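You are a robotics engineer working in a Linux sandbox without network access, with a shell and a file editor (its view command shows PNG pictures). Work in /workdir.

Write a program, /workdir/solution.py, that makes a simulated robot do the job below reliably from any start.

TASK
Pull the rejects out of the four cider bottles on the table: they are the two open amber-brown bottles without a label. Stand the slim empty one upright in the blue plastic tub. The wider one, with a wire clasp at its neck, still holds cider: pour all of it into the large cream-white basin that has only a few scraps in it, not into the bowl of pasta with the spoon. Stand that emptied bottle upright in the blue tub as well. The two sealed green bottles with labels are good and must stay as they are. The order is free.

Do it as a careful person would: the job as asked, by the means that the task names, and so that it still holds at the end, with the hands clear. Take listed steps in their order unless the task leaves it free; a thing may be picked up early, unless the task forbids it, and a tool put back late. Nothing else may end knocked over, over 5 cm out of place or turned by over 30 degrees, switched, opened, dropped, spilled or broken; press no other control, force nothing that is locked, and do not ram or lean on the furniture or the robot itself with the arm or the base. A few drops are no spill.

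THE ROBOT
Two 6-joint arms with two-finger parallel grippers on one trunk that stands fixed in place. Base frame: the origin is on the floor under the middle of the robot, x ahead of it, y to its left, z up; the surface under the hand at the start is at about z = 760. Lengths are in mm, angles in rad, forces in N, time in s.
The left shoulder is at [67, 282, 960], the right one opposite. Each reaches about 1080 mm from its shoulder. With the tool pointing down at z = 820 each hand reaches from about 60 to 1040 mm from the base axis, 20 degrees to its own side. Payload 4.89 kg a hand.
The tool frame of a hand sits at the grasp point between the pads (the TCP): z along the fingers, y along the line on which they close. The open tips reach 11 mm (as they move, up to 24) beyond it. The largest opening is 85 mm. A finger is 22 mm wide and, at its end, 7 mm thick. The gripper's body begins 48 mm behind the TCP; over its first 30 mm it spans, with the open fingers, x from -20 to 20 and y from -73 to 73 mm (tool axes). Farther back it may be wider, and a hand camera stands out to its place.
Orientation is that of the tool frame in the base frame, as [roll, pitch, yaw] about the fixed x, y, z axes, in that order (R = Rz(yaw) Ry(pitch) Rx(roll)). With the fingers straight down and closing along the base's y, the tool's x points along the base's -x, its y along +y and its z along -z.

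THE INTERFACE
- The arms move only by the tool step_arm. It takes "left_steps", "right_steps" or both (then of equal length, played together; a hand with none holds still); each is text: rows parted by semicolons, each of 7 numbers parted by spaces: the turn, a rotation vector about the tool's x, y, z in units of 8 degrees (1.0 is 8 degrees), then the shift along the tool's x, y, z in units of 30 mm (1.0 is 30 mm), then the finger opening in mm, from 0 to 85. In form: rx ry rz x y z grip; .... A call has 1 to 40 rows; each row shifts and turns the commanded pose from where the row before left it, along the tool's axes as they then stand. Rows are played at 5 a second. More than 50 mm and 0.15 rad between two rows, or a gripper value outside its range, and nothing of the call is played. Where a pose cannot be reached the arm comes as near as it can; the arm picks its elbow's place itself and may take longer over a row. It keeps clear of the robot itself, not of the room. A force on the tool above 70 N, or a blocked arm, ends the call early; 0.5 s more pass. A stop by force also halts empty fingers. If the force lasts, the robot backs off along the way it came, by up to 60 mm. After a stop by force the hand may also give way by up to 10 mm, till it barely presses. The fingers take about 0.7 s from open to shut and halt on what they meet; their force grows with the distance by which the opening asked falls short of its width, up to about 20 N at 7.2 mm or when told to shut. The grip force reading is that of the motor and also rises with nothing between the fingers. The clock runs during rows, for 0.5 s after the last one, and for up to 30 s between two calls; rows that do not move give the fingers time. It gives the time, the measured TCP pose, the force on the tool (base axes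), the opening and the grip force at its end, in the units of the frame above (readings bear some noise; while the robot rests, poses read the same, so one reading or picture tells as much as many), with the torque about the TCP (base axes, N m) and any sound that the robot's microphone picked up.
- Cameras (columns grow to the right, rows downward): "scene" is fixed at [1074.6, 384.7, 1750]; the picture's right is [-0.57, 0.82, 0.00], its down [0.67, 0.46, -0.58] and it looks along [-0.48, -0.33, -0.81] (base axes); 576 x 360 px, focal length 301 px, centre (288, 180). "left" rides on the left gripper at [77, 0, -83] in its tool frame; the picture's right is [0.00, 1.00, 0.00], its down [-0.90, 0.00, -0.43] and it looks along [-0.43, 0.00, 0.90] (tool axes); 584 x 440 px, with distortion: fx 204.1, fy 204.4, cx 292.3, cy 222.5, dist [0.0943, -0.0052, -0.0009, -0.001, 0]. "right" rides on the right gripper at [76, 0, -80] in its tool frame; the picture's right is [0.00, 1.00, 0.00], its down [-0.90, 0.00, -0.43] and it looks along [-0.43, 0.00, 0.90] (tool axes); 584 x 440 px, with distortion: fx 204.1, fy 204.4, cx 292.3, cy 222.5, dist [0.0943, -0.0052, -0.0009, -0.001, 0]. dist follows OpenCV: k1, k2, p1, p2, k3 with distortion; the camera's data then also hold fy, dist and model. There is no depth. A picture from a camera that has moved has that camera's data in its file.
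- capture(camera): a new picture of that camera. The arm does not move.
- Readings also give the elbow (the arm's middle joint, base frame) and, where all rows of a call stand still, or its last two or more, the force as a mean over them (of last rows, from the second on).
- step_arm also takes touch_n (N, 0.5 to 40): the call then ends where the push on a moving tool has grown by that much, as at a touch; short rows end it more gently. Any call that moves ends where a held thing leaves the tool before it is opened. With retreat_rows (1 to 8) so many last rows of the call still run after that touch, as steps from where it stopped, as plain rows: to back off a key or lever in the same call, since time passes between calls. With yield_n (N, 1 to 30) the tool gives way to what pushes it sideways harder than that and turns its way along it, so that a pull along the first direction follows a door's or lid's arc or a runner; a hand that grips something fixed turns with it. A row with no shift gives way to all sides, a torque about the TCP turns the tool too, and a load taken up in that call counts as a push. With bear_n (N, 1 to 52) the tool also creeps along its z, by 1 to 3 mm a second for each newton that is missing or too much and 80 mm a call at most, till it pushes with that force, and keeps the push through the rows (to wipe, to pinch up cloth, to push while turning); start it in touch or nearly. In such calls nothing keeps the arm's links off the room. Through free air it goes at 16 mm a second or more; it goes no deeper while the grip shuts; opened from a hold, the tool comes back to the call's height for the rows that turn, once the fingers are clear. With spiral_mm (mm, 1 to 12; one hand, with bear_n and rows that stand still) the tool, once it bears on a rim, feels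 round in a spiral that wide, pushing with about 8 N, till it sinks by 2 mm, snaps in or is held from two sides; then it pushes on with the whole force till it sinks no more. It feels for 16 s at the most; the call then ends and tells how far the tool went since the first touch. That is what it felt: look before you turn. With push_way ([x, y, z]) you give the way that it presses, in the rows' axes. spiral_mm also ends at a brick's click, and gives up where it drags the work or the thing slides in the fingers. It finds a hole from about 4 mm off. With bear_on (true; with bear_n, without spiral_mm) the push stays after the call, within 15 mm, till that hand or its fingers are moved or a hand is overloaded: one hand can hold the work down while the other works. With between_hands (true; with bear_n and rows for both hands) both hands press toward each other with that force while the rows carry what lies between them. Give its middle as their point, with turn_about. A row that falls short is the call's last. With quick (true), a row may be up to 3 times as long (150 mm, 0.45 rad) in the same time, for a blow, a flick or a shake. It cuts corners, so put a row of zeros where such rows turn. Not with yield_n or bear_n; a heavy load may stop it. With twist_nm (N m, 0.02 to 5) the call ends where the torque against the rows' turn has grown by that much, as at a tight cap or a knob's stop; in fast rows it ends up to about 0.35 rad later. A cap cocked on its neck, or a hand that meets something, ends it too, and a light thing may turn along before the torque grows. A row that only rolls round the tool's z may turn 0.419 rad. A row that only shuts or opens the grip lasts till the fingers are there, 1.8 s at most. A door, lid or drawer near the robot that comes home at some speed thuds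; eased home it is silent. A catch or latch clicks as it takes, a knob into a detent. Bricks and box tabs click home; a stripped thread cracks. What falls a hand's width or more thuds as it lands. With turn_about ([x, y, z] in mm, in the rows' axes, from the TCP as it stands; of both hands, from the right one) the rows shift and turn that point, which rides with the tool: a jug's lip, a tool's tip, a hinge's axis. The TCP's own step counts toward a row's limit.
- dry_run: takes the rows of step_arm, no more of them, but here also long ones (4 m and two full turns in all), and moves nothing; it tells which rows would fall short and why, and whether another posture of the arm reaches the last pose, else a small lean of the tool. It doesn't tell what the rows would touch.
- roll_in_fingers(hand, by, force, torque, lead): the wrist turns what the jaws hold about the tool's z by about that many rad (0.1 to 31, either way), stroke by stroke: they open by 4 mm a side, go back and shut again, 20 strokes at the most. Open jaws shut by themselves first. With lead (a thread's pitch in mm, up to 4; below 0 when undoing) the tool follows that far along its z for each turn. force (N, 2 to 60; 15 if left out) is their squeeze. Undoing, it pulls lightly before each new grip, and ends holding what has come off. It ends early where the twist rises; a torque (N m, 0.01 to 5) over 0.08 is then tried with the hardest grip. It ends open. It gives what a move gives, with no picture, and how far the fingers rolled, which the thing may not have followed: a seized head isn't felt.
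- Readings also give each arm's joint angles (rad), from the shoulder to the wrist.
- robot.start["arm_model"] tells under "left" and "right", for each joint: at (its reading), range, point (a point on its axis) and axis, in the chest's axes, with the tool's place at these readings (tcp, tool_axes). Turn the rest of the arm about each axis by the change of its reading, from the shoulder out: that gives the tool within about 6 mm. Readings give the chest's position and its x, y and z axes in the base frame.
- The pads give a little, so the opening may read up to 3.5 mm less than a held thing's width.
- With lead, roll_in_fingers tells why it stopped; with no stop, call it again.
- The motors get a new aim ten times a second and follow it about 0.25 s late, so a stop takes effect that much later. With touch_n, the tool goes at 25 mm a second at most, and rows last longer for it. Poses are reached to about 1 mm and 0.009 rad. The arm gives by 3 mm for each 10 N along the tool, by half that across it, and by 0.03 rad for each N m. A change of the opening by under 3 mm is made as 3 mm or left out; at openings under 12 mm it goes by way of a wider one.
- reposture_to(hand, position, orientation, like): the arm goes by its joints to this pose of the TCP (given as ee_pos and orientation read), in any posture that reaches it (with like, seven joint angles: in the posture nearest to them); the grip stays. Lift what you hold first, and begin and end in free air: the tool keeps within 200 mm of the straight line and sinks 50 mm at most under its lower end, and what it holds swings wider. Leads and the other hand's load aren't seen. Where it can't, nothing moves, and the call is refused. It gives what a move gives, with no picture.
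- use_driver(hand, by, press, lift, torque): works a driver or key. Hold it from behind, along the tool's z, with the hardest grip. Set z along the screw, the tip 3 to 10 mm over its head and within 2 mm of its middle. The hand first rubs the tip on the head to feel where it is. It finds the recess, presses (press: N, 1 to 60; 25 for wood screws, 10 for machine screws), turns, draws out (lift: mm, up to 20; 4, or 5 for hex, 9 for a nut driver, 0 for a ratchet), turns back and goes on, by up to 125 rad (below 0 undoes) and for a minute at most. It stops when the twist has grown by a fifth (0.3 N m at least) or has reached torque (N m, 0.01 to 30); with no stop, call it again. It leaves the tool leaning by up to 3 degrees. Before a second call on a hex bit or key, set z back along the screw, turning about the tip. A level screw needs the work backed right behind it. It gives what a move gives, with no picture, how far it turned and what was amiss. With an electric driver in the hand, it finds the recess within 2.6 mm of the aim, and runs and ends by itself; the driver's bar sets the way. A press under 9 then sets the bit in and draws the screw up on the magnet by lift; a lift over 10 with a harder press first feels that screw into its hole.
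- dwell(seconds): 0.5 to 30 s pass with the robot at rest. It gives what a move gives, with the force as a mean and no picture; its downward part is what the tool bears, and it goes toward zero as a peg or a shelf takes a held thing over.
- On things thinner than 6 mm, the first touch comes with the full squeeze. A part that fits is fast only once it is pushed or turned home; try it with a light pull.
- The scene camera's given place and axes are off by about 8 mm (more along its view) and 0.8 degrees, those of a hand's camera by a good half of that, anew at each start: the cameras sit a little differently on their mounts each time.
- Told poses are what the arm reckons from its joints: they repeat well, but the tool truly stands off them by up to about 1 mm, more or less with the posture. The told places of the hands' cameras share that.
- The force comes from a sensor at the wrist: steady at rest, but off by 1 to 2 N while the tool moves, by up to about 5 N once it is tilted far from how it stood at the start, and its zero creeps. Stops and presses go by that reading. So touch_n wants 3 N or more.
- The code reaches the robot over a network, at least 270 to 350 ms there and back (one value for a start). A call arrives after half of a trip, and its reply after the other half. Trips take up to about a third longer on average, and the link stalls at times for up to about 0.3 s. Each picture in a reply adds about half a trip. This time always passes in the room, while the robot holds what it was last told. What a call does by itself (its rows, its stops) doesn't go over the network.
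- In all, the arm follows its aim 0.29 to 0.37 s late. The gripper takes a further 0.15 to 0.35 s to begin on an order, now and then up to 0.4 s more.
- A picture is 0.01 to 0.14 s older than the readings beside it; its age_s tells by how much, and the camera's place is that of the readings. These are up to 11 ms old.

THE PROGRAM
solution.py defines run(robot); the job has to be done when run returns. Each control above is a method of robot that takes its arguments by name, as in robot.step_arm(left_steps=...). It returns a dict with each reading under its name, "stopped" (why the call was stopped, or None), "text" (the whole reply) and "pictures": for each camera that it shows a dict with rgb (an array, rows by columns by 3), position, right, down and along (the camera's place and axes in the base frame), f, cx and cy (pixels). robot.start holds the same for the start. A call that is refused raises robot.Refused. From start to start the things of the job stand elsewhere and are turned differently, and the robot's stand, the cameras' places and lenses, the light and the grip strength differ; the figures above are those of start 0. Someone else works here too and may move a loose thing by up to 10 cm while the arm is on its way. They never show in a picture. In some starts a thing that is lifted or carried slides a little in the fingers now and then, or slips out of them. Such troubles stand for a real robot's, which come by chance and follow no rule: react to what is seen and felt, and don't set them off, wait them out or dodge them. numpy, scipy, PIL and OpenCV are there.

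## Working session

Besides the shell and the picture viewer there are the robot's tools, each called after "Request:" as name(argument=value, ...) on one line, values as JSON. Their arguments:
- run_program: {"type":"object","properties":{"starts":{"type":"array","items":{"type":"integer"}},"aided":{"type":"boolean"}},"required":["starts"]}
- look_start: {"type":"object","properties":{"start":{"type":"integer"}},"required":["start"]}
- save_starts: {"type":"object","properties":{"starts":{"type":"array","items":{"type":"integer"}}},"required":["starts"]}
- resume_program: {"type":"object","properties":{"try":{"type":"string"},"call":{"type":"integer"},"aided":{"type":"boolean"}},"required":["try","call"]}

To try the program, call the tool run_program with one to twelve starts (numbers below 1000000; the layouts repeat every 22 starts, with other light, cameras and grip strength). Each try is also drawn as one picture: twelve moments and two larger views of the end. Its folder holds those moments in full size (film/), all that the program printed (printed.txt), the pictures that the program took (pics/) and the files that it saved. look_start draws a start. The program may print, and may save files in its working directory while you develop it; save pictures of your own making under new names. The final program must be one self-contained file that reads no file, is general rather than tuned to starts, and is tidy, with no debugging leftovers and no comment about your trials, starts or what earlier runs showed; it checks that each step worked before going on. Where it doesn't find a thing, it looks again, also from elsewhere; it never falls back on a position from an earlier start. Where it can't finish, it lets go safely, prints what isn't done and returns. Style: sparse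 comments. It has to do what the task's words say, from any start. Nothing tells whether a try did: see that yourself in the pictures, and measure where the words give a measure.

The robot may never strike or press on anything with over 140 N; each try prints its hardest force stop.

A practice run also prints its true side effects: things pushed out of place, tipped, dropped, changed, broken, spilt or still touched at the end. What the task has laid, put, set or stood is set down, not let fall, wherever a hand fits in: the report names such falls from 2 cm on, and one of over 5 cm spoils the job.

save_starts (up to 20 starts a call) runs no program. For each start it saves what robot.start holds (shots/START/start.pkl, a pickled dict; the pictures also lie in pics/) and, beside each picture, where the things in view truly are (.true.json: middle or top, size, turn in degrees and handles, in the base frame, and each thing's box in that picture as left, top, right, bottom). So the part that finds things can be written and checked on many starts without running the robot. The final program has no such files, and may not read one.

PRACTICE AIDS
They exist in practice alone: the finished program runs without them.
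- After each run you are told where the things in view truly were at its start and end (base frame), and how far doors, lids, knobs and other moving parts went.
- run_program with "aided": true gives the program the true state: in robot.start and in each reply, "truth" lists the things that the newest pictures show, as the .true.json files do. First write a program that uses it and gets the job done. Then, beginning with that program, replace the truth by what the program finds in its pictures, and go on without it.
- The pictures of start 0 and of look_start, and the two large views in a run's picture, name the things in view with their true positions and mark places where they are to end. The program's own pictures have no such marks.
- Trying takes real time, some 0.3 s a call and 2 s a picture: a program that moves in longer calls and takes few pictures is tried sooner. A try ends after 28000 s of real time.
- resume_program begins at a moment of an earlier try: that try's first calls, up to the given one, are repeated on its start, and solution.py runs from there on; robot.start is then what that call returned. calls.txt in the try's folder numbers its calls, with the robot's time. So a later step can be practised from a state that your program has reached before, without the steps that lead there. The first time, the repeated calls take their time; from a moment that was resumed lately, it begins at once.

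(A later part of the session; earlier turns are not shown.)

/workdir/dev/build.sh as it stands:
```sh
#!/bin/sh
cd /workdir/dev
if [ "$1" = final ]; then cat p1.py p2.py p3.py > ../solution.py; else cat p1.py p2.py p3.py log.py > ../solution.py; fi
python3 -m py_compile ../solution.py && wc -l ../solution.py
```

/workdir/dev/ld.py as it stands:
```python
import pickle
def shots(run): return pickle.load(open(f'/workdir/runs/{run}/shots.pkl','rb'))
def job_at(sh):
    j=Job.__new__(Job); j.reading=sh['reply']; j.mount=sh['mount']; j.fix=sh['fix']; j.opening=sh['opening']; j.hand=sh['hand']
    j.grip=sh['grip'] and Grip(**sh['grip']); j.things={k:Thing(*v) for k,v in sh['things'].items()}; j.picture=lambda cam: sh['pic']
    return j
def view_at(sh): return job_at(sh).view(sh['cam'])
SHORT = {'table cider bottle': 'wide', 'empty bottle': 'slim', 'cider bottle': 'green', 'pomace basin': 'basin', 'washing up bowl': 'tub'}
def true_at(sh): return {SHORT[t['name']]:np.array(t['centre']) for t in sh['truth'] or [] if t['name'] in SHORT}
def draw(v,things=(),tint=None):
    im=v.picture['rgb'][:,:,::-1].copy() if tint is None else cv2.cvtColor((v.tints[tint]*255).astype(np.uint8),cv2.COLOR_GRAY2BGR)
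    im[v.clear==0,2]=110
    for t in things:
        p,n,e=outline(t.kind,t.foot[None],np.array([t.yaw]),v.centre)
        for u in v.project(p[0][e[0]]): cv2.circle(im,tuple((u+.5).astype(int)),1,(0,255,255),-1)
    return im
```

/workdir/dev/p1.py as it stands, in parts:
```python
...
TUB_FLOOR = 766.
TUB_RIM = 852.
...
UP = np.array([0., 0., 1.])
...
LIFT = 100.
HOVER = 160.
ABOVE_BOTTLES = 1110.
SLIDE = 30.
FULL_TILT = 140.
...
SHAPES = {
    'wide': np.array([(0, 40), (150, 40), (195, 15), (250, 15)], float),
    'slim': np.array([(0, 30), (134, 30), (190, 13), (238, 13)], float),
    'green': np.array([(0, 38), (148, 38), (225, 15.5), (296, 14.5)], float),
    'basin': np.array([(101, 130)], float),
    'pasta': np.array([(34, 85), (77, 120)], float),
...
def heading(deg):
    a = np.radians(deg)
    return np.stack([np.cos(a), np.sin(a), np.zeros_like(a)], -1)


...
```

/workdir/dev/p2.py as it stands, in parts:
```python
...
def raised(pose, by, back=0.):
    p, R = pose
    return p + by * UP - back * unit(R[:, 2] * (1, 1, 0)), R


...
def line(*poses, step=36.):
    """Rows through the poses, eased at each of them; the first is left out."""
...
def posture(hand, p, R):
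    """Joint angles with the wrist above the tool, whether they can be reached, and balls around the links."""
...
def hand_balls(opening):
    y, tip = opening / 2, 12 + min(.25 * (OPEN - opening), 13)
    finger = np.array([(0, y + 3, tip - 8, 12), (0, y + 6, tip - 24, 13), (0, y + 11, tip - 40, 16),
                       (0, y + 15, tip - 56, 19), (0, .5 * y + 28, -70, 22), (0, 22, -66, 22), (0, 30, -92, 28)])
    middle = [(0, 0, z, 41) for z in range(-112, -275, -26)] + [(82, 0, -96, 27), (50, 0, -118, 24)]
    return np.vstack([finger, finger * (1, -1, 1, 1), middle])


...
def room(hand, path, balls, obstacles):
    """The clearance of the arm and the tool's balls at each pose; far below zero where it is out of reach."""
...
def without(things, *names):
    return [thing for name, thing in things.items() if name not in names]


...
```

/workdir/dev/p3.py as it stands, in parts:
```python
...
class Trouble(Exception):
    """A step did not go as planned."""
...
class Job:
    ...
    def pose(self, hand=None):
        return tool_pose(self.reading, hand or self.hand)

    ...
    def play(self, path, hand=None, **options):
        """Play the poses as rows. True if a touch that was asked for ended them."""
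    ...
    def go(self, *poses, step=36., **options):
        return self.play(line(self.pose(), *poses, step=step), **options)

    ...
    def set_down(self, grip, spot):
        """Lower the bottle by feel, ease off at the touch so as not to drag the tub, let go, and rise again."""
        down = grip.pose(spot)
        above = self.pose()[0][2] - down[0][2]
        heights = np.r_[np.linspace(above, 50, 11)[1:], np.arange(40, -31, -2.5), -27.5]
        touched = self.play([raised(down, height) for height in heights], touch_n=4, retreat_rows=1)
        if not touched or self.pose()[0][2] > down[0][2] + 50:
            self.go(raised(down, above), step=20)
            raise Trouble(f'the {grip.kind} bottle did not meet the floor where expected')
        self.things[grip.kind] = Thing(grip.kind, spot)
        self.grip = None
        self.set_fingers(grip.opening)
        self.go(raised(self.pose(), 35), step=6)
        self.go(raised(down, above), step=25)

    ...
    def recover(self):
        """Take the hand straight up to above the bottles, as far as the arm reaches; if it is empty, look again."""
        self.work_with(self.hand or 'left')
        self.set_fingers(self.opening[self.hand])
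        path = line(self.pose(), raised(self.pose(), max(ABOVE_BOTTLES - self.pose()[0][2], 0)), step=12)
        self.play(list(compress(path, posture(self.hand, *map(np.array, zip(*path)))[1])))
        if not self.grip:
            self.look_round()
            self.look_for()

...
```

```bash
cd /workdir; cat dev/p2.py; cat dev/log.py; cat dev/exp.py; cat dev/lg.sh; cat dev/t_mc.py; cat dev/t18.py
```

```text
# ---------------------------------------------------------------- the arms and the room around them

def base_of(hand):
    return np.array([60., 420. * SIDE[hand], 960.])


def working_pose(hand, x, y, z, inward, pitch):
    return np.array([x, y * SIDE[hand], z], float), aim(-float(inward) * SIDE[hand], float(pitch))


def watching_pose(hand, x, y, z, inward, forward):
    lean = turn(heading(0.), -inward * SIDE[hand]) @ turn(heading(90.), -forward)
    return np.array([x, y * SIDE[hand], z], float), lean @ np.diag([-1., 1., -1.])


def raised(pose, by, back=0.):
    p, R = pose
    return p + by * UP - back * unit(R[:, 2] * (1, 1, 0)), R


def between(a, b, shares):
    spin = Rotation.from_matrix(a[1].T @ b[1]).as_rotvec()
    turned = a[1] @ Rotation.from_rotvec(np.outer(shares, spin)).as_matrix()
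    return list(zip(a[0] + np.outer(shares, b[0] - a[0]), turned))


def line(*poses, step=36.):
    """Rows through the poses, eased at each of them; the first is left out."""
    path = []
    for a, b in zip(poses, poses[1:]):
        angle = np.degrees(Rotation.from_matrix(a[1].T @ b[1]).magnitude())
        count = int(1.2 * max(np.linalg.norm(b[0] - a[0]) / step, angle / 6)) + 1
        u = np.arange(1, count + 1) / count
        path += between(a, b, .6 * u + .4 * u * u * (3 - 2 * u))
    return path


def posture(hand, p, R):
    """Joint angles with the wrist above the tool, whether they can be reached, and balls around the links."""
    def dot(a, b):
        return (a * b).sum(-1)

    s, base, z = SIDE[hand], base_of(hand), R[..., 2]
    third = p - 242 * z
    radius = np.hypot(*(third - base)[:, :2].T)
    swing = np.arctan2(third[:, 1] - base[1], third[:, 0] - base[0]) + s * np.arcsin(134 / radius.clip(135))
    ahead = heading(np.degrees(swing))
    across = np.cross(UP, ahead)
    link = unit(np.cross(across, z))
    second = third - 100 * link
    out, up = dot(second - base, ahead), second[:, 2] - base[2]
    elbow = np.arccos(((out ** 2 + up ** 2 - 425 ** 2 - 392 ** 2) / (2 * 425 * 392)).clip(-1, 1))
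    shoulder = np.arctan2(out, up) - np.arctan2(392 * np.sin(elbow), 425 + 392 * np.cos(elbow))
    joints = np.column_stack([
        -s * swing, shoulder, 0 * swing, elbow,
        (np.arctan2(link[:, 2], dot(link, ahead)) + shoulder + elbow + np.pi) % (2 * np.pi) - np.pi,
        np.arctan2(dot(z, np.cross(across, link)), -s * dot(z, across)),
        -s * np.arctan2(dot(np.cross(R[..., 0], link), z), -dot(link, R[..., 0]))])
    reached = ((np.hypot(out, up) < 812) & (radius > 250) & (joints > JOINTS[0]).all(1) & (joints < JOINTS[1]).all(1))
    first = second + 127 * s * across
    bend = base + 425 * (np.sin(shoulder)[:, None] * ahead + np.cos(shoulder)[:, None] * UP)
    points = [second, (first + second) / 2] + [first + u * (bend - first) for u in np.linspace(0, 1, 7)]
    return joints, reached, np.concatenate([np.stack(points, 1), np.full((len(p), len(points), 1), 48.)], -1)


def bottle_balls(kind, foot, axis=UP):
    shape = SHAPES[kind]
    height = np.linspace(shape[0, 1] / 2, shape[-1, 0] - 8, 13)
    radius = np.interp(height, *shape.T)
    if kind == 'wide':
        height, radius = np.r_[height, 232, 258], np.r_[radius, 24, 27]
    return np.c_[foot + np.outer(height, axis), radius]


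def hand_balls(opening):
    y, tip = opening / 2, 12 + min(.25 * (OPEN - opening), 13)
    finger = np.array([(0, y + 3, tip - 8, 12), (0, y + 6, tip - 24, 13), (0, y + 11, tip - 40, 16),
                       (0, y + 15, tip - 56, 19), (0, .5 * y + 28, -70, 22), (0, 22, -66, 22), (0, 30, -92, 28)])
    middle = [(0, 0, z, 41) for z in range(-112, -275, -26)] + [(82, 0, -96, 27), (50, 0, -118, 24)]
    return np.vstack([finger, finger * (1, -1, 1, 1), middle])


def placed(balls, p, R):
    """Balls given in tool axes, at each of the poses."""
    centres = p[:, None] + balls[:, :3] @ R.transpose(0, 2, 1)
    return np.concatenate([centres, np.broadcast_to(balls[:, 3:], centres.shape[:2] + (1,))], -1)


def placed_at(balls, pose):
    return placed(balls, pose[0][None], pose[1][None])[0]


def whole_arm(hand, pose, balls):
    return np.vstack([placed_at(balls, pose), posture(hand, pose[0][None], pose[1][None])[2][0]])


def distance(obstacle, points):
    """From each point to a thing, or to a set of balls."""
    if isinstance(obstacle, np.ndarray):
        return (cdist(points, obstacle[:, :3]) - obstacle[:, 3]).min(1)
    kind, foot = obstacle.kind, obstacle.foot
    if kind in BOTTLES:
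        return distance(bottle_balls(kind, foot), points)
    if kind == 'spoon':
        height, out = np.linspace(*SHAPES['spoon'], 10).T
        centres = foot + np.outer(height, UP) + np.outer(out, heading(obstacle.yaw))
        return distance(np.c_[centres, np.full(10, 8.)], points)
    if kind == 'tub':
        beyond = abs((points - foot) @ turn(UP, obstacle.yaw))[:, :2] - (TUB_HALF - TUB_CORNER)
        side, above = np.linalg.norm(beyond.clip(0), axis=1) - TUB_CORNER, points[:, 2] - TUB_RIM
    else:
        height, radius = SHAPES[kind][-1]
        side, above = np.hypot(*(points - foot)[:, :2].T) - radius, points[:, 2] - foot[2] - height
    return np.hypot(side.clip(0), above.clip(0)) + np.maximum(side, above).clip(None, 0)


def room(hand, path, balls, obstacles):
    """The clearance of the arm and the tool's balls at each pose; far below zero where it is out of reach."""
    p, R = map(np.array, zip(*path))
    _, reached, links = posture(hand, p, R)
    body = np.concatenate([placed(balls, p, R), links], 1).reshape(-1, 4)
    gaps = np.min([body[:, 2] - TABLE] + [distance(o, body[:, :3]) for o in obstacles], 0) - body[:, 3]
    return np.where(reached, gaps.reshape(len(p), -1).min(1), -1000.)


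def route(hand, start, goal, balls, obstacles, step):
    """A short way with room to spare, through three poses that may be drawn back and lifted; None if there is none."""
    def vias(share):
        p, R = between(start, goal, [share])[0]
        back = unit((base_of(hand) - p) * (1, 1, 0))
        poses = [(p + by * back + lift * UP, R) for by, lift in product(*DETOURS)]
        return list(compress(poses, room(hand, poses, balls, obstacles) > least))

    def leg_cost(a, b):
        gaps = room(hand, line(a, b, step=24), balls, obstacles)
        if gaps.min() <= least:
            return np.inf
        return np.linalg.norm(b[0] - a[0]) * (1 + 80 * np.exp(-gaps / 12).mean())

    least = np.clip(room(hand, [start, goal], balls, obstacles).min() - 2, -50, -8)
    stages, cost = [[start], vias(0), vias(.5), vias(1), [goal]], np.zeros(1)
    if not all(stages):
        return None
    for here, there in zip(stages, stages[1:]):
        cost = cost[..., None] + [[leg_cost(a, b) for b in there] for a in here]
    best = np.unravel_index(np.argmin(cost), cost.shape)
    return line(*[stage[i] for stage, i in zip(stages, best)], step=step) if cost[best] < np.inf else None


# ---------------------------------------------------------------- planning the handling

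@dataclass
class Grip:
    """How a hand takes a bottle: from which side, pointing how far down, and how high above its foot."""
    hand: str
    kind: str
    yaw: float
    pitch: float
    height: float

    @property
    def opening(self):
        return GRIPS[self.kind]['opening']

    def pose(self, foot):
        return raised((foot, aim(self.yaw, self.pitch)), self.height, GRIPS[self.kind]['short'])

    def approach(self, foot):
        """Hover, stand off, straight above, and around the bottle."""
        pose = self.pose(foot)
        return raised(pose, 210, 140), raised(pose, 100, 85), raised(pose, 80), pose

    def balls(self):
        """The hand with the bottle, and room under its foot in case it slides."""
        axis = aim(0., self.pitch).T @ UP
        held, slid = (bottle_balls(self.kind, -(self.height + by) * axis, axis) for by in (0, SLIDE))
        return np.vstack([hand_balls(GRIPS[self.kind]['width']), held, slid[:1]])


def slide(grip, pose, view):
    """How far the held bottle has sunk in the fingers; zero if its ring is out of sight."""
    ring, (p, R) = RINGS[grip.kind], pose
    upright = R @ aim(0., grip.pitch).T
    shifts = np.array(list(product(span(2.5, 1.25), span(2, 1), np.arange(8., -45, -1))))
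    middles = shifts + (GRIPS[grip.kind]['short'], 0, ring['height'] - grip.height)
    out = heading(180 + np.linspace(-1, 1, 31) * ring['half_arc'])
    points = p + (middles[:, None] + ring['radius'] * out) @ upright.T
    across = 2.3 * unit(np.cross(np.cross(UP, out) @ upright.T, points - view.centre))
    image = view.image @ np.float32(ring['colour'])
    on, *beside = (sample(image, view.project(points + s * across)) for s in (0, 1, -1))
    scores = np.tanh(on - np.array(beside)).mean((0, 2))
    return -shifts[np.argmax(scores), 2] if scores.max() > ring['sure'] else 0.


def without(things, *names):
    return [thing for name, thing in things.items() if name not in names]


def tub_spots(tub):
    return [np.r_[(tub.foot + 49 * end * heading(tub.yaw))[:2], TUB_FLOOR] for end in (1, -1)]


def in_tub(things, kind):
    return kind in things and distance(things['tub'], things[kind].foot[None])[0] < -45


def plan_stand(grip, things, spots):
    """The best of the spots, and the grip turned to the side from which to set the bottle down there."""
    plans = []
    for spot, off in product(spots, span(48, 8)):
        turned = replace(grip, yaw=bearing(spot - base_of(grip.hand)) + off)
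        down = turned.pose(spot)
        path = between(down, raised(down, HOVER), np.linspace(0, 1, 6))
        gap = min(room(grip.hand, path, hand_balls(grip.opening), without(things, grip.kind)).min(),
                  room(grip.hand, path, grip.balls(), without(things, grip.kind, 'tub'))[2:].min())
        plans.append((min(gap, 25) - .04 * abs(off), turned, spot))
    return max(plans, key=lambda plan: plan[0])


def pour_path(grip, basin, yaw, side, short, tilts):
    """The bottle rolls to one side about the way it is held, as low as the hand and its foot clear the rim."""
    tilts, ahead = np.asarray(tilts, float), heading(yaw)
    roll = turn(ahead, -side * tilts)
    R = roll @ aim(yaw, grip.pitch)
    upright = rise(tilts, 45, 0)[:, None]
    mouth = basin.foot - (55 + 35 * upright) * side * np.cross(UP, ahead) - (short + 70 * upright) * ahead
    p = mouth - roll @ UP * (SHAPES[grip.kind][-1, 0] - grip.height)
    body = placed(grip.balls(), np.zeros_like(p), R)
    p[:, 2] = basin.foot[2] + SHAPES['basin'][-1, 0] + 24 - (body[..., 2] - body[..., 3]).min(1)
    return list(zip(p, R))


def plan_pour(grip, things):
    basin, plans = things['basin'], []
    for off, side, short in product(span(36, 9), (1, -1), (0, 25, 50)):
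        way = bearing(basin.foot - base_of(grip.hand)) + off, side, short
        path = pour_path(grip, basin, *way, np.linspace(0, FULL_TILT, 15))
        gap = room(grip.hand, path, grip.balls(), without(things, grip.kind, 'basin', 'tub')).min()
        plans.append((min(gap, 40) - 15 - .05 * abs(off) - .1 * short - (side != SIDE[grip.hand]), way))
    return max(plans, key=lambda plan: plan[0])


def room_onward(grip, things):
    """The least room from the lift on: on the way to the tub, and in it."""
    gap, turned, spot = plan_stand(grip, things, tub_spots(things['tub']))
    start, goal = raised(grip.pose(things[grip.kind].foot), LIFT), raised(turned.pose(spot), HOVER)
    others = without(things, grip.kind)
    path = route(grip.hand, start, goal, grip.balls(), others, 24)
    return min(gap, room(grip.hand, path, grip.balls(), others).min()) if path else -1000.


def plan_grip(kind, things, working, to_pour=False):
    """A grip with room enough from here to the tub, and low on the bottle in case it slides."""
    def worth(gap):
        return 1.3 * min(gap, 6) + .25 * min(gap, 25)

    foot, limits, plans = things[kind].foot, GRIPS[kind], []
    for hand, off, pitch, height in product(SIDE, span(66, 6), limits['pitches'], limits['heights']):
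        grip = Grip(hand, kind, bearing(foot - base_of(hand)) + off, float(pitch), float(height))
        poses = grip.approach(foot)
        if not posture(hand, *map(np.array, zip(*poses, raised(poses[-1], LIFT))))[1].all():
            continue
        gap = room(hand, line(*poses, step=25), hand_balls(grip.opening), without(things, kind)).min()
        over_rim = TUB_FLOOR + height + 112 * np.sin(np.radians(pitch)) - 41 - TUB_RIM
        cost = (off / 30) ** 2 + (pitch / 25) ** 2 + .5 * (height - min(limits['heights'])) + 2 * (hand != working)
        plans.append((min(gap, over_rim + 3), cost, grip))
    plans.sort(key=lambda plan: plan[1] - worth(plan[0]))
    best = -100., None
    for hand in SIDE:
        for gap, cost, grip in [plan for plan in plans if plan[2].hand == hand][:6]:
            if to_pour and plan_pour(grip, things)[0] < 0:
                cost += 20
            if worth(gap) - cost > best[0]:
                gap = min(gap, room_onward(grip, things) + 4)
            if gap > 0 and worth(gap) - cost > best[0]:
                best = worth(gap) - cost, grip
    return best


# ---- dev logging
import pickle, time, traceback, inspect
_run = run
import builtins
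sys_out = open('log.txt', 'w')
def print(*a, **k):
    builtins.print(*a, file=sys_out)
    if not str(a[0]).startswith(('#', ' ')): builtins.print(*a)
SHORT = {'table cider bottle': 'wide', 'empty bottle': 'slim', 'cider bottle': 'green', 'pomace basin': 'basin', 'washing up bowl': 'tub'}
class Spy:
    def __init__(self, robot):
        self.r = robot; self.start = robot.start; self.Refused = robot.Refused; self.shots = []; self.last = robot.start; self.job = None; self.n = 0; self.seen = {}
    def __getattr__(self, name):
        def call(**kw):
            r = getattr(self.r, name)(**kw); self.n += 1
            who = '<'.join([f.function for f in inspect.stack()[1:6] if f.function not in ('play', 'go', 'picture', 'view', 'work', 'run', 'look_round', '<listcomp>')][:2])
            j = self.job; h = j.hand or 'right'
            if name == 'capture':
                cam = kw['camera']
                self.shots.append(dict(tag=f'{self.n} {who}', cam=cam, pic=r['pictures'][cam], reply={k: v for k, v in self.last.items() if k != 'pictures'}, truth=r.get('truth'),
                    things={k: (t.kind, t.foot, t.yaw, t.score) for k, t in j.things.items()}, fix=dict(j.fix), mount=j.mount, opening=dict(j.opening), hand=j.hand, grip=j.grip and dict(j.grip.__dict__)))
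                print(f'#{self.n} shot {len(self.shots) - 1} {cam} {who}')
            else:
                self.last = r
                print(f"#{self.n} t={r['time']:.1f} {name[:5]} {who} {h[0]} p={r[h + '_ee_pos']} F={r[h + '_ft_force']} T={r[h + '_ft_torque']} w={r[h + '_grip_width']} {r[h + '_finger_force']}", (r['stopped'] or '')[:75], [l for l in r['text'].splitlines() if 'sound' in l or 'heard' in l] or '')
            for t in r.get('truth') or []:
                k = SHORT.get(t['name'])
                if k and k != 'green':
                    c = np.array(t['centre'])
                    if j.grip and j.grip.kind == k:
                        p, R = tool_pose(self.last, h); ax = aim(0., j.grip.pitch).T @ UP
                        d = R.T @ (c - p) - (SHAPES[k][-1, 0] / 2 - j.grip.height) * ax
                        s = f"held off {(d / 3).round() * 3 + 0} tilt off {round((t['tilt'] - np.degrees(np.arccos((R @ ax)[2].clip(-1,1)))) / 2) * 2}"
                    else: s = f"{t['centre']} yaw {t['yaw']} tilt {t['tilt']}"
                    if self.seen.get(k) != s: print('      TRUE', k, s)
                    self.seen[k] = s
            return r
        return call
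def _wrap(name, show):
    f = getattr(Job, name)
    def g(self, *a, **k):
        try: return f(self, *a, **k)
        finally: show(self, *a)
    g.__name__ = name
    setattr(Job, name, g)
def _things(self, *a): print('   things', ' '.join(f'{k}({t.foot[0]:.0f},{t.foot[1]:.0f}' + (f',{t.yaw:.0f}d' if t.yaw else '') + f' {t.score:.2f})' for k, t in self.things.items()))
_wrap('first_look', _things); _wrap('look_for', _things)
_f = Job.look_round
_sm = sameness
_same = []
def sameness(thing, pairs):
    v = _sm(thing, pairs); _same.append(f'{thing.kind[:2]} {v:.2f}'); return v
def look_round(self):
    _same.clear(); views, m = _f(self); print('   fits', ' '.join(f'{k[:2]} {fit(t, views):.2f}' for k, t in self.things.items()), '| same', *_same)
    if m: _things(self)
    return views, m
Job.look_round = look_round
_sl = slide
def slide(*a):
    v = _sl(*a); print('   slide', a[0].kind, v); return v
_it = is_there
def is_there(b, v):
    uv = v.project(b.foot + np.outer(np.linspace(110, 225, 24), UP)); seen = sample(v.clear, uv)
    print('   there', b.foot.round(1), 'core %.2f edges %.2f' % ((seen * sample(v.tints['amber'], uv)).sum() / (seen.sum() + 1e-6), fit(b, [v], True))); return _it(b, v)
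_wrap('close_in', lambda self, g: print('   grip', g, self.things[g.kind].foot.round(1)))
_wrap('pour', lambda self, w: print('   poured', round(self.poured, 2), w[1:]))
_init = Job.__init__
def _init2(self, robot): _init(self, robot); robot.job = self
Job.__init__ = _init2
def run(robot):
    spy = Spy(robot); t = time.time()
    try: _run(spy)
    except Exception: traceback.print_exc(file=__import__('sys').stdout)
    finally: pickle.dump(spy.shots, open('shots.pkl', 'wb'))
    print('real %.0f' % (time.time() - t))
    sys_out.flush()


# ---- experiment
_ci = Job.close_in
_done = set()
def close_in(self, grip):
    _ci(self, grip)
    if grip.kind not in _done and grip.kind == 'wide' and self.things['wide'].foot[0] > 1060:
        _done.add(grip.kind)
        self.go(raised(self.pose(), 14), step=5)
Job.close_in = close_in
#!/bin/sh
# brief log
grep -vE "shot|fits|there|dwell" /workdir/runs/$1/log.txt | sed -E 's/np.float64\(([-0-9]+)[.0-9]*\)/\1/g; s/ T=\[[^]]*\]//; s/step_ //' | cut -c1-${2:-170}
src=open('t_plan.py').read(); exec(src[:src.index('def f(s)')])
def f(n):
    s=n%22; rng=np.random.default_rng(n); T=layout(s); t=time.time(); o=f'{n:3d} L{s:2d}'
    for k in T: T[k]=replace(T[k],foot=T[k].foot+np.r_[rng.normal(0,5 if k in('pasta','spoon') else 3,2),0],yaw=T[k].yaw+rng.normal(0,1.5)*(k in('tub','spoon')))
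    at=working_pose('left',*LOOKOUTS[0]); hand='left'
    def idle(h): return [placed_at(hand_balls(OPEN),watching_pose(OTHER[h],*POST))]
    for kind in ('wide','slim'):
        sc,g=plan_grip(kind,T,hand,kind=="wide")
        if g is None: return o+' NOGRIP'
        if g.hand!=hand: hand=g.hand; at=working_pose(hand,*READY)
        ap=g.approach(T[kind].foot)
        o+=f" | {g2s(g,T[kind].foot)} gap{room(g.hand,line(*ap),hand_balls(g.opening),without(T,kind)).min():.0f}"
        o+=rr(g,at,ap[0],hand_balls(g.opening),without(T)+idle(hand))
        T[kind]=replace(T[kind],foot=T[kind].foot+np.r_[rng.normal(0,3,2),0]); ap=g.approach(T[kind].foot)
        at=raised(ap[-1],LIFT)
        if kind=='wide':
            ps,way=plan_pour(g,T); o+=f" pour{ps:.0f}"
            p0=pour_path(g,T['basin'],*way,[0])[0]
            o+=rr(g,at,p0,g.balls(),without(T,kind)+idle(hand)); at=p0
            spots=tub_spots(T['tub'])
            spots=[max(spots,key=lambda sp:2*plan_stand(g,T,[sp])[0]+plan_grip('slim',{**T,'wide':Thing('wide',sp)},hand)[0])]
        else: spots=tub_spots(T['tub'])
        ss,g2,spot=plan_stand(g,T,spots); o+=f" stand{ss:.0f}"
        goal=raised(g2.pose(spot),160)
        o+=rr(g,at,goal,g.balls(),without(T,kind)+idle(hand)); at=goal
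        T[kind]=Thing(kind,spot+np.r_[rng.normal(0,4,2),0])
    o+=' end'+rr(g,at,working_pose(hand,*READY),hand_balls(g.opening),without(T)+idle(hand))
    return o+f" {time.time()-t:.0f}s"
if __name__=='__main__':
  with Pool(2) as p:
    for o in p.imap(f,eval(sys.argv[1])): print(o,flush=True)
exec(open('p1.py').read()+open('p2.py').read()+open('p3.py').read()+open('ld.py').read())
import re,glob
def stretch(p,yaw,pitch,hand='left'):
    j=posture(hand,np.array([p],float),aim(yaw,pitch)[None])[0][0]
    return np.sqrt(425**2+392**2+2*425*392*np.cos(j[3])), j[3]
print('fell short 13', stretch((1102.1,462.7,1009.0),-1.,0.), stretch((1102.1,462.7,1009.0),-1.,5.))
print('fell short 16', stretch((1077.7,400,974.5),-1.,15.), stretch((1079.8,399.3,982.6),-1.,15.))
for f in sorted(glob.glob('../runs/02[0158]*/log.txt')+glob.glob('../runs/01[345]*/log.txt')):
    g=None
    for l in open(f):
        m=re.search(r"grip Grip\(hand='(\w+)', kind='wide', yaw=(?:np.float64\()?([-0-9.]+)\)?, pitch=([0-9.]+), height=([0-9.]+)",l)
        if m: g=m
        if g and 'set_fingers<pick' in l:
            p=np.array(eval(re.search(r'p=(\[[^]]*\])',l).group(1))); s=stretch(p+LIFT*UP,float(g.group(2)),float(g.group(3)),g.group(1))
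            if s[0]>795: print(f[8:20],p,g.group(3),g.group(4),'lift stretch %.1f elbow %.2f'%s)
            g=None
```

```bash
cd /workdir; diff dev/p1.py dev/p1_026.py; diff dev/p2.py dev/p2_026.py; diff dev/p3.py dev/p3_026.py; ls runs | tail -30
```

```text
36c36
<     'wide': dict(opening=OPEN, width=80., short=5., pitches=range(0, 21, 5), heights=range(122, 153, 6)),
---
>     'wide': dict(opening=OPEN, width=80., short=2., pitches=range(0, 21, 5), heights=range(122, 153, 6)),
251,252c251
<         foot, free = self.things[kind].foot, np.array(self.reading[self.hand + '_ft_force'])
<         ahead, aside = heading(grip.yaw), heading(grip.yaw + 90)
---
>         foot = self.things[kind].foot
255a255
>             twist = np.array(self.reading[self.hand + '_ft_torque'])
258,262c258,259
<             # Once the fingers are past the bottle's shoulder, it is the palm that has met it.
<             if self.pose()[0][2] < foot[2] + SHAPES[kind][1, 0] - 4:
<                 foot = foot - 3 * ahead
<             else:
<                 foot = foot + 3 * np.sign((self.reading[self.hand + '_ft_force'] - free) @ aside) * aside
---
>             side = np.sign((self.reading[self.hand + '_ft_torque'] - twist) @ heading(grip.yaw))
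>             foot = foot + 2.5 * side * heading(grip.yaw + 90)
264c261
<         raise Trouble(f'the hand keeps landing on the {kind} bottle')
---
>         raise Trouble(f'the fingers keep landing on the {kind} bottle')
022_start13
022_start16
022_start21
022_start4
022_start6
022_start8
023_start0
024_start0
025_start13
025_start16
025_start21
025_start4
025_start6
025_start8
026_start56
026_start57
026_start58
026_start59
026_start60
026_start61
026_start62
026_start63
026_start64
026_start65
026_start66
026_start67
027_start58
028_start0
028_start16
028_start58
```

```bash
cd /workdir; sh dev/lg.sh 028_start16 200 | sed -n 1,90p; cat dev/t_plan.py
```

```text
#1 t=2.5 first_look<g r p=[680.5, -220.1, 1260.3] F=[0.2, -0.7, -0.1] w=85.1 0.1  
      TRUE slim [915.0, -51.0, 879.0] yaw 164.0 tilt 0
      TRUE tub [620.0, 10.0, 807.0] yaw 168.0 tilt 0
      TRUE wide [1077.0, 398.0, 885.0] yaw -152.0 tilt 0
      TRUE basin [637.0, -447.0, 811.0] yaw -176.0 tilt 0
#3 t=7.0 first_look<g r p=[519.2, -639.7, 1277.6] F=[0.4, 0.3, 1.2] w=85.1 0.0  
#5 t=12.3 repos reposture<work_with r p=[519.4, -639.6, 1277.5] F=[0.2, 0.4, 0.3] w=85.1 0.0  
#7 t=15.8 first_look<g l p=[611.7, 0.1, 1199.6] F=[2.9, 0.7, 0.2] w=85.1 0.0  
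   things basin(635,-445 0.73) pasta(870,401 0.63) tub(619,11,167d 0.87) spoon(852,398,279d 0.63) green 1(868,131 0.42) green 2(914,-197 0.43) slim(913,-52 0.77) wide(1074,395 0.36)
#10 t=49.5 travel<pick l p=[929.7, 398.1, 1090.5] F=[2.4, -0.2, 0.0] w=85.1 0.1  
#14 t=53.3 close_in<g l p=[984.3, 396.8, 982.8] F=[3.0, 0.2, 0.1] w=85.1 0.0  
#18 t=56.9 close_in<g l p=[1073.5, 398.9, 961.6] F=[2.5, 0.5, 0.1] w=85.1 0.1  
   offset [0. 0. 0.]
#22 t=59.8 close_in<g l p=[1074.6, 400.0, 967.8] F=[3.1, 0.2, -0.8] w=85.1 0.0  
#23 t=65.0 close_in<g l p=[1075.0, 399.4, 881.7] F=[2.9, 0.6, 0.0] w=85.1 0.0  
   grip Grip(hand='left', kind='wide', yaw=-1, pitch=15.0, height=122.0) [1079.1  398.9  760. ]
#24 t=67.5 set_fingers<pick l p=[1074.5, 398.8, 881.9] F=[4.5, -0.1, 2.9] w=78.1 38.1  
      TRUE wide [1078.0, 399.0, 885.0] yaw -150.0 tilt 0
#25 t=70.7 pick l p=[1074.1, 399.4, 981.1] F=[3.0, 0.2, -7.9] w=78.1 37.8  
      TRUE wide held off [0. 0. 3.] tilt off 0
   slide wide -1.0
#28 t=80.8 set_down l p=[1073.8, 399.2, 884.7] F=[3.3, 0.0, -7.2] w=78.1 37.8  
#29 t=82.8 set_fingers<set_down l p=[1074.0, 398.9, 885.6] F=[3.4, 0.5, 0.1] w=85.1 0.2  
      TRUE wide [1077.0, 398.0, 885.0] yaw -150.0 tilt 0
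#30 t=85.2 set_down l p=[1073.7, 398.9, 920.4] F=[3.0, 0.3, -0.5] w=85.1 0.0  
#31 t=86.8 set_down l p=[1073.6, 398.8, 980.1] F=[3.4, 0.0, -0.2] w=85.1 0.1  
#32 t=88.2 set_fingers<recover l p=[1073.7, 398.7, 980.2] F=[3.3, -0.2, -0.1] w=85.1 0.1  
#36 t=95.8 travel<look_for l p=[559.2, 281.9, 1250.0] F=[3.3, 0.5, 0.3] w=85.1 0.1  
#40 t=100.8 travel<look_for l p=[611.0, -0.4, 1199.6] F=[2.6, 1.0, 0.4] w=85.1 0.0  
   things basin(635,-445 0.73) pasta(870,401 0.63) tub(619,11,167d 0.87) spoon(852,398,279d 0.63) green 1(868,131 0.42) green 2(914,-197 0.43) slim(913,-52 0.77) wide(1072,395 0.40)
#42 t=121.5 travel<pick l p=[927.7, 398.4, 1093.4] F=[2.5, 0.1, -0.1] w=85.1 0.1  
#46 t=125.2 close_in<g l p=[982.7, 397.1, 982.5] F=[2.8, -0.2, -0.2] w=85.1 0.0  
#50 t=128.8 close_in<g l p=[1073.2, 399.2, 962.5] F=[2.6, -0.5, 0.1] w=85.1 0.1  
   offset [ 8.9971951  -0.22467819  0.        ]
#54 t=131.7 close_in<g l p=[1078.8, 399.6, 965.7] F=[2.6, -0.1, -0.5] w=85.1 0.2  
#55 t=136.6 close_in<g l p=[1081.9, 399.2, 895.2] F=[1.6, -0.1, -1.0] w=85.1 0.1 stopped in row 20 (left hand): the force on the tool changed by as much as  
#56 t=138.1 close_in<g l p=[1082.1, 399.2, 907.1] F=[3.0, 0.1, -1.2] w=85.1 0.0  
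#57 t=139.3 close_in<g l p=[1079.8, 399.6, 913.1] F=[3.2, 0.4, -0.2] w=85.1 0.1  
#58 t=141.9 close_in<g l p=[1079.9, 399.5, 882.2] F=[3.1, 0.3, -0.1] w=85.1 0.0  
   grip Grip(hand='left', kind='wide', yaw=-1, pitch=15.0, height=122.0) [1087.8  399.2  760. ]
#59 t=144.7 set_fingers<pick l p=[1079.8, 399.3, 882.6] F=[3.0, -2.5, -0.2] w=77.3 37.7  
      TRUE wide [1077.0, 400.0, 885.0] yaw -149.0 tilt 0
#60 t=148.0 pick l p=[1077.7, 400.0, 974.5] F=[3.4, 0.3, -7.3] w=75.8 33.3  
      TRUE wide held off [-36.   0.   6.] tilt off 2
   slide wide 43.0
#62 t=149.7 set_down<pick l p=[1078.6, 399.0, 973.2] F=[3.3, -0.1, -7.5] w=75.8 34.0  
#63 t=150.9 set_down<pick l p=[1078.7, 399.0, 973.5] F=[3.1, 0.2, -7.2] w=75.8 33.5  
Trouble the wide bottle did not meet the floor where expected
#64 t=152.3 set_fingers<recover l p=[1078.7, 399.0, 973.5] F=[3.2, 0.0, -7.2] w=75.8 33.8  
#65 t=153.7 set_fingers<recover l p=[1078.7, 399.1, 973.5] F=[3.1, 0.1, -7.3] w=75.8 34.2  
#66 t=158.4 travel<stand l p=[992.4, 400.9, 1075.7] F=[2.9, 0.3, -0.4] w=8.1 1.8 stopped in row 7 (left hand): the held thing left the tool; the commanded p 
      TRUE wide held off [-174.    0.  102.] tilt off 0
Not done: pour the cider into the basin; stand the wide bottle in the tub; stand the slim bottle in the tub
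real 382
exec(open('p1.py').read()+open('p2.py').read()+open('load.py').read())
from multiprocessing import Pool
OFF={0:(0,0),1:(0,-50),2:(50,0),3:(0,-50),4:(0,0),5:(0,-50),6:(0,-100),7:(0,0),8:(0,-50),9:(0,-50),10:(0,-50),11:(50,-50),12:(50,-100),13:(50,-50),14:(0,-100),15:(0,0),16:(0,-100),17:(0,-50),18:(0,-100),19:(50,-50),20:(50,-50),21:(50,0)}
def layout(s):
    T=truth_of(s); o=np.array([*OFF[s],0.])
    T['pasta']=Thing('pasta',np.array([870,502,TABLE])+o); T['spoon']=Thing('spoon',np.array([848,499,TABLE])+o,279.)
    return T
def g2s(g,foot): return f"{g.hand[0]} off{g.yaw-bearing(foot-base_of(g.hand)):+.0f} p{g.pitch:.0f} h{g.height:.0f}"
def rr(g,a,b,balls,obs):
    r=route(g.hand,a,b,balls,obs,30)
    return 'NOROUTE' if r is None else f"[{len(r)}:{room(g.hand,r,balls,obs).min():.0f}]"
def f(s):
    T=layout(s%22); t=time.time(); o=f'{s:2d}'
    if s>=22:
        rng=np.random.default_rng(s); k=('wide','slim','tub','basin')[s//22%4-1]; Rr={'wide':40,'slim':30,'tub':135,'basin':130}[k]
        for _ in range(200):
            f0=T[k].foot+rng.uniform(40,100)*heading(rng.uniform(0,360))
            if f0[0]>500+Rr*.6 and all(distance(x,(f0+60*UP)[None])[0]>Rr+12 for n,x in T.items() if n!=k and n!='spoon'): T[k]=replace(T[k],foot=f0); o+=f' {k}{f0[:2].round()}'; break
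    for kind in ('wide','slim'):
        sc,g=plan_grip(kind,T,"left",kind=="wide")
        if g is None: return o+' NOGRIP'
        foot=T[kind].foot; ap=g.approach(foot)
        o+=f" | {g2s(g,foot)} s{sc:.0f} gap{room(g.hand,line(*ap),hand_balls(g.opening),without(T,kind)).min():.0f}"
        at=(np.array([560.,280*SIDE[g.hand],1250]),aim(0.,45.))
        o+=rr(g,at,ap[0],hand_balls(g.opening),without(T))
        at=raised(ap[-1],LIFT)
        if kind=='wide':
            ps,way=plan_pour(g,T); o+=f" pour{ps:.0f} off{way[0]-bearing(T['basin'].foot-base_of(g.hand)):+.0f},{way[1]},{way[2]}"
            p0=pour_path(g,T['basin'],*way,[0])[0]
            o+=rr(g,at,p0,g.balls(),without(T,kind)); at=p0
            spots=tub_spots(T['tub'])
            alt=[]
            for sp in spots:
                alt.append(2*plan_stand(g,T,[sp])[0]+plan_grip('slim',{**T,'wide':Thing('wide',sp)},'left')[0])
            o+=f" alt{np.round(alt)}"; spots=[spots[np.argmax(alt)]]
        else: spots=tub_spots(T['tub'])
        ss,g2,spot=plan_stand(g,T,spots); o+=f" stand{ss:.0f} {g2s(g2,spot)}"
        o+=rr(g,at,raised(g2.pose(spot),160),g.balls(),without(T,kind))
        T[kind]=Thing(kind,spot)
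    return o+f" {time.time()-t:.0f}s"
if __name__=='__main__':
  with Pool(2) as p:
    for o in p.imap(f,eval(sys.argv[1])): print(o,flush=True)
```

```bash
cd /workdir; ls runs/028_start16; sed -n 58,67p runs/028_start16/calls.txt | cut -c1-700; cd dev; python3 t18.py | tail -30
```

```text
calls.txt
film
film.png
log.txt
pics
printed.txt
shots.pkl
solution.py
58 141.9 s step_arm
59 144.7 s step_arm
60 148.0 s step_arm
61 148.3 s capture
62 149.7 s step_arm
63 150.9 s step_arm
64 152.3 s step_arm
65 153.7 s step_arm
66 158.4 s step_arm
013_start17/ [941.9 285.  882.9] 20.0 122.0 lift stretch 796.0 elbow 0.46
013_start8/l [1090.7  459.   882.7] 5.0 122.0 lift stretch 800.7 elbow 0.40
014_start8/l [1090.5  458.6  882.5] 5.0 122.0 lift stretch 800.5 elbow 0.40
015_start4/l [943.4 338.2 888.2] 20.0 128.0 lift stretch 809.1 elbow 0.28
015_start9/l [945.2 287.7 882.8] 20.0 122.0 lift stretch 797.9 elbow 0.43
020_start16/ [1077.6  398.2  882. ] 10.0 122.0 lift stretch 802.2 elbow 0.38
020_start21/ [993.6 335.5 882. ] 20.0 122.0 lift stretch 800.2 elbow 0.41
021_start13/ [1104.6  463.   897.2] 5.0 122.0 lift stretch 817.0 elbow 0.00
021_start13/ [1105.4  462.6  894.2] 0.0 134.0 lift stretch 804.3 elbow 0.35
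021_start16/ [1077.5  398.3  897.9] 10.0 122.0 lift stretch 805.4 elbow 0.34
021_start16/ [1076.2  401.4  882.4] 10.0 122.0 lift stretch 800.8 elbow 0.40
021_start16/ [1084.4  403.2  882.6] 10.0 122.0 lift stretch 808.9 elbow 0.28
021_start21/ [994.6 336.4 897.5] 20.0 122.0 lift stretch 804.9 elbow 0.34
021_start21/ [994.8 334.4 882.4] 20.0 122.0 lift stretch 801.4 elbow 0.39
021_start4/l [943.8 338.2 903.1] 20.0 128.0 lift stretch 813.0 elbow 0.20
021_start8/l [1089.5  458.7  897. ] 5.0 122.0 lift stretch 802.2 elbow 0.38
021_start8/l [1093.2  457.9  883.2] 5.0 122.0 lift stretch 803.3 elbow 0.37
025_start13/ [1104.5  463.   907.9] 0.0 134.0 lift stretch 805.8 elbow 0.33
025_start13/ [1106.5  464.3  894.1] 0.0 134.0 lift stretch 805.5 elbow 0.34
025_start16/ [1077.   398.2  896.3] 15.0 122.0 lift stretch 817.0 elbow 0.00
025_start16/ [1078.7  400.8  883. ] 15.0 122.0 lift stretch 817.0 elbow 0.00
025_start4/l [944.1 338.3 889.4] 20.0 128.0 lift stretch 810.1 elbow 0.26
025_start8/l [1090.   459.4  895.8] 5.0 122.0 lift stretch 802.5 elbow 0.38
025_start8/l [1090.4  455.9  883.5] 5.0 122.0 lift stretch 800.4 elbow 0.40
028_start16/ [1074.5  398.8  881.9] 15.0 122.0 lift stretch 816.0 elbow 0.10
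028_start16/ [1079.8  399.3  882.6] 15.0 122.0 lift stretch 817.0 elbow 0.00
028_start58/ [1058.2  408.6  882. ] 15.0 122.0 lift stretch 799.7 elbow 0.41
028_start58/ [1056.5  409.6  883. ] 15.0 122.0 lift stretch 798.3 elbow 0.43
028_start58/ [1056.8  411.6  883. ] 15.0 122.0 lift stretch 798.5 elbow 0.43
028_start58/ [1055.7  407.4  883. ] 15.0 122.0 lift stretch 797.5 elbow 0.44
```

```bash
cd /workdir/dev; python3 - <<'E'
import re
p=open('p1.py').read()
p=p.replace("HOVER = 160.\n","HOVER = 160.\nDESCENT = np.r_[np.arange(150., 45, -10), np.arange(40, -28, -2.5)]\n")
open('p1.py','w').write(p)

p=open('p2.py').read()
p=p.replace('''def bottle_balls(kind, foot, axis=UP):''','''def within_reach(hand, path):
    return posture(hand, *map(np.array, zip(*path)))[1]


def bottle_balls(kind, foot, axis=UP):''')
old=p[p.index("        if not posture(hand, *map(np.array, zip(*poses, raised(poses[-1], LIFT))))"):p.index("    plans.sort(key=lambda plan: plan[1] - worth")]
new='''        *reached, to_spare = within_reach(hand, [*poses, raised(poses[-1], LIFT), raised(poses[-1], LIFT, -12)])
        if not all(reached):
            continue
        gap = room(hand, line(*poses, step=25), hand_balls(grip.opening), without(things, kind)).min()
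        over_rim = TUB_FLOOR + height + 112 * np.sin(np.radians(pitch)) - 41 - TUB_RIM
        cost = (off / 30) ** 2 + (pitch / 25) ** 2 + .5 * (height - min(limits['heights']))
        plans.append((min(gap, over_rim + 3), cost + 2 * (hand != working) + 3 * (not to_spare), grip))
'''
p=p.replace(old,new)
open('p2.py','w').write(p)

p=open('p3.py').read()
p=p.replace("compress(path, posture(self.hand, *map(np.array, zip(*path)))[1])","compress(path, within_reach(self.hand, path))")
old=p[p.index("        above = self.pose()[0][2] - down[0][2]\n"):p.index("            self.go(raised(down, above), step=20)")]
new='''        above = height = self.pose()[0][2] - down[0][2]
        for _ in range(4):
            path = [raised(down, step) for step in (*DESCENT[DESCENT < height - 2], DESCENT[-2])]
            touched = self.play(path, touch_n=4, retreat_rows=1)
            before, height = height, self.pose()[0][2] - down[0][2]
            # A touch well above the floor counts only if it is felt there again.
            if not touched or height < 15 or before - 4 < height < 50:
                break
        if not touched or height > 50:
'''
p=p.replace(old,new)
old=p[p.index("        foot, free = self.things[kind].foot"):p.index("        raise Trouble(f'the hand keeps landing")]
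new='''        bottle, free = self.things[kind], np.array(self.reading[self.hand + '_ft_force'])
        ahead, aside = heading(grip.yaw), heading(grip.yaw + 90)
        for _ in range(4):
            p, R = grip.pose(bottle.foot)
            self.go((np.r_[p[:2], self.pose()[0][2] + 6], R), step=8)
            if not self.go((p, R), step=5, touch_n=4):
                return
            # Once the fingers are past the bottle's shoulder, it is the palm that has met it.
            if self.pose()[0][2] < bottle.foot[2] + SHAPES[kind][1, 0] - 4:
                bottle.foot = bottle.foot - 3 * ahead
            else:
                bottle.foot = bottle.foot + 3 * np.sign((self.reading[self.hand + '_ft_force'] - free) @ aside) * aside
            self.go(raised(self.pose(), 12), step=8)
'''
p=p.replace(old,new)
open('p3.py','w').write(p)
E
diff p3.py p3_026.py; awk 'length>120{print FILENAME": "FNR}' p1.py p2.py p3.py
time python3 t_mc.py "[n for n in range(88) if n%22 in (4,8,13,14,16,21,9,17)]" | cut -c1-220
```

```text
251,252c251
<         bottle, free = self.things[kind], np.array(self.reading[self.hand + '_ft_force'])
<         ahead, aside = heading(grip.yaw), heading(grip.yaw + 90)
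---
>         foot = self.things[kind].foot
254c253
<             p, R = grip.pose(bottle.foot)
---
>             p, R = grip.pose(foot)
255a255
>             twist = np.array(self.reading[self.hand + '_ft_torque'])
258,262c258,259
<             # Once the fingers are past the bottle's shoulder, it is the palm that has met it.
<             if self.pose()[0][2] < bottle.foot[2] + SHAPES[kind][1, 0] - 4:
<                 bottle.foot = bottle.foot - 3 * ahead
<             else:
<                 bottle.foot = bottle.foot + 3 * np.sign((self.reading[self.hand + '_ft_force'] - free) @ aside) * aside
---
>             side = np.sign((self.reading[self.hand + '_ft_torque'] - twist) @ heading(grip.yaw))
>             foot = foot + 2.5 * side * heading(grip.yaw + 90)
264c261
<         raise Trouble(f'the hand keeps landing on the {kind} bottle')
---
>         raise Trouble(f'the fingers keep landing on the {kind} bottle')
310,318c307,310
<         above = height = self.pose()[0][2] - down[0][2]
<         for _ in range(4):
<             path = [raised(down, step) for step in (*DESCENT[DESCENT < height - 2], DESCENT[-2])]
<             touched = self.play(path, touch_n=4, retreat_rows=1)
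<             before, height = height, self.pose()[0][2] - down[0][2]
<             # A touch well above the floor counts only if it is felt there again.
<             if not touched or height < 15 or before - 4 < height < 50:
<                 break
<         if not touched or height > 50:
---
>         above = self.pose()[0][2] - down[0][2]
>         heights = np.r_[np.linspace(above, 50, 11)[1:], np.arange(40, -31, -2.5), -27.5]
>         touched = self.play([raised(down, height) for height in heights], touch_n=4, retreat_rows=1)
>         if not touched or self.pose()[0][2] > down[0][2] + 50:
361c353
<         self.play(list(compress(path, within_reach(self.hand, path))))
---
>         self.play(list(compress(path, posture(self.hand, *map(np.array, zip(*path)))[1])))
  4 L 4 | l off-36 p20 h128 gap6[22:120] pour25[44:16] stand20[24:24] | l off-18 p10 h206 gap25[11:11] stand25[34:29] end[12:94] 36s
  8 L 8 | l off+0 p5 h122 gap14[26:84] pour25[52:24] stand5[24:24] | l off+0 p0 h206 gap34[11:10] stand23[29:29] end[18:84] 23s
  9 L 9 | l off+18 p20 h128 gap9[16:103] pour25[41:8] stand20[24:24] | l off+24 p10 h206 gap20[13:12] stand24[16:16] end[14:84] 25s
 13 L13 | l off+0 p0 h134 gap16[26:132] pour25[48:22] stand7[20:24] | l off-12 p0 h206 gap34[11:20] stand25[30:25] end[14:87] 23s
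 14 L14 | l off+0 p15 h122 gap33[24:117] pour25[53:24] stand20[22:24] | l off+0 p0 h206 gap67[13:7] stand25[19:29] end[14:95] 35s
 16 L16 | l off+0 p10 h122 gap23[24:94] pour25[52:24] stand14[26:24] | l off-6 p0 h206 gap28[11:8] stand25[36:29] end[14:100] 43s
 17 L17 | l off+12 p20 h128 gap8[16:126] pour25[42:13] stand20[25:24] | l off-6 p20 h206 gap28[13:14] stand14[17:29] end[18:89] 33s
 21 L21 | l off+6 p20 h128 gap8[20:97] pour25[46:14] stand20[22:24] | l off-12 p0 h206 gap21[11:10] stand25[34:29] end[14:93] 42s
 26 L 4 | l off-36 p20 h128 gap5[22:120] pour25[45:10] stand20[25:24] | l off-24 p0 h206 gap33[12:8] stand25[38:27] end[14:95] 36s
 30 L 8 | l off+0 p5 h122 gap14[26:86] pour25[52:24] stand5[24:24] | l off+0 p0 h206 gap36[11:10] stand23[20:29] end[18:85] 27s
 31 L 9 | l off-42 p15 h122 gap5[22:114] pour25[41:20] stand20[24:24] | l off+24 p10 h206 gap15[13:8] stand23[13:17] end[14:84] 21s
 35 L13 | l off+0 p5 h122 gap14[26:126] pour25[47:15] stand5[20:24] | l off-12 p0 h206 gap32[11:10] stand25[30:29] end[14:95] 26s
 36 L14 | l off+0 p15 h122 gap33[24:122] pour25[53:23] stand20[22:24] | l off+0 p0 h206 gap59[13:7] stand25[17:29] end[14:92] 29s
 38 L16 | l off+0 p10 h122 gap23[24:99] pour25[54:24] stand14[26:24] | l off-6 p0 h206 gap27[11:8] stand25[36:29] end[14:96] 33s
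 39 L17 | l off+6 p20 h128 gap7[18:129] pour25[42:18] stand20[26:24] | l off+24 p20 h206 gap23[11:13] stand25[33:23] end[12:90] 22s
 43 L21 | l off+12 p20 h128 gap7[20:86] pour25[46:14] stand20[22:24] | l off-12 p0 h206 gap28[11:11] stand25[35:29] end[14:94] 41s
 48 L 4 | l off-36 p20 h128 gap8[22:121] pour25[44:17] stand20[24:24] | l off-24 p0 h206 gap24[11:12] stand25[34:29] end[14:96] 35s
 52 L 8 | l off+0 p5 h122 gap14[26:88] pour25[52:24] stand5[24:24] | l off+0 p0 h206 gap32[11:10] stand23[20:29] end[18:85] 29s
 53 L 9 | l off+12 p20 h128 gap8[18:119] pour25[41:14] stand20[24:24] | l off+24 p10 h206 gap14[13:13] stand23[15:9] end[14:85] 21s
 57 L13 | l off+0 p5 h122 gap14[26:126] pour25[48:15] stand5[20:24] | l off-12 p0 h206 gap31[11:10] stand25[30:29] end[14:92] 26s
 58 L14 | l off+0 p15 h122 gap33[24:120] pour25[54:24] stand20[22:24] | l off+0 p0 h206 gap59[13:5] stand25[19:29] end[14:93] 28s
 60 L16 | l off+0 p10 h122 gap23[24:98] pour25[54:24] stand14[26:24] | l off-6 p0 h206 gap25[11:5] stand25[36:29] end[14:97] 39s
 61 L17 | l off+6 p20 h128 gap8[18:129] pour25[42:24] stand20[24:24] | l off-6 p20 h206 gap26[13:8] stand18[16:29] end[18:86] 32s
 65 L21 | l off+6 p20 h128 gap7[20:95] pour25[46:23] stand20[22:24] | l off-12 p0 h206 gap31[11:10] stand25[35:29] end[14:93] 40s
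 70 L 4 | l off+0 p20 h128 gap4[20:107] pour25[47:21] stand20[25:24] | l off-24 p0 h206 gap28[12:11] stand25[34:29] end[14:98] 38s
 74 L 8 | l off+0 p5 h122 gap14[26:83] pour25[52:24] stand5[24:24] | l off+0 p0 h206 gap35[11:11] stand23[20:29] end[18:84] 29s
 75 L 9 | l off+6 p20 h128 gap8[18:129] pour25[41:18] stand20[24:24] | l off+30 p10 h206 gap19[13:12] stand24[13:16] end[14:84] 24s
 79 L13 | l off+0 p5 h122 gap14[26:126] pour25[47:20] stand5[20:24] | l off-12 p0 h206 gap32[11:8] stand25[30:29] end[14:91] 23s
 80 L14 | l off+0 p15 h122 gap33[24:123] pour25[52:24] stand20[22:24] | l off+0 p0 h206 gap60[13:9] stand25[24:27] end[14:89] 40s
 82 L16 | l off+0 p10 h122 gap23[24:103] pour24[53:24] stand14[24:24] | l off-6 p0 h206 gap40[11:8] stand24[34:24] end[14:93] 38s
 83 L17 | l off+36 p20 h122 gap5[16:78] pour25[42:19] stand20[26:24] | l off+24 p20 h206 gap24[11:6] stand25[31:24] end[12:92] 26s
 87 L21 | l off+12 p20 h128 gap8[20:80] pour25[49:21] stand20[22:24] | l off-12 p10 h206 gap27[11:11] stand25[34:29] end[14:94] 41s
real	8m39.091s
user	16m31.819s
sys	0m0.278s
```

```bash
cd /workdir; sh dev/build.sh; cat dev/exp.py >> solution.py; python3 -m py_compile solution.py
```

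```text
1193 ../solution.py
```

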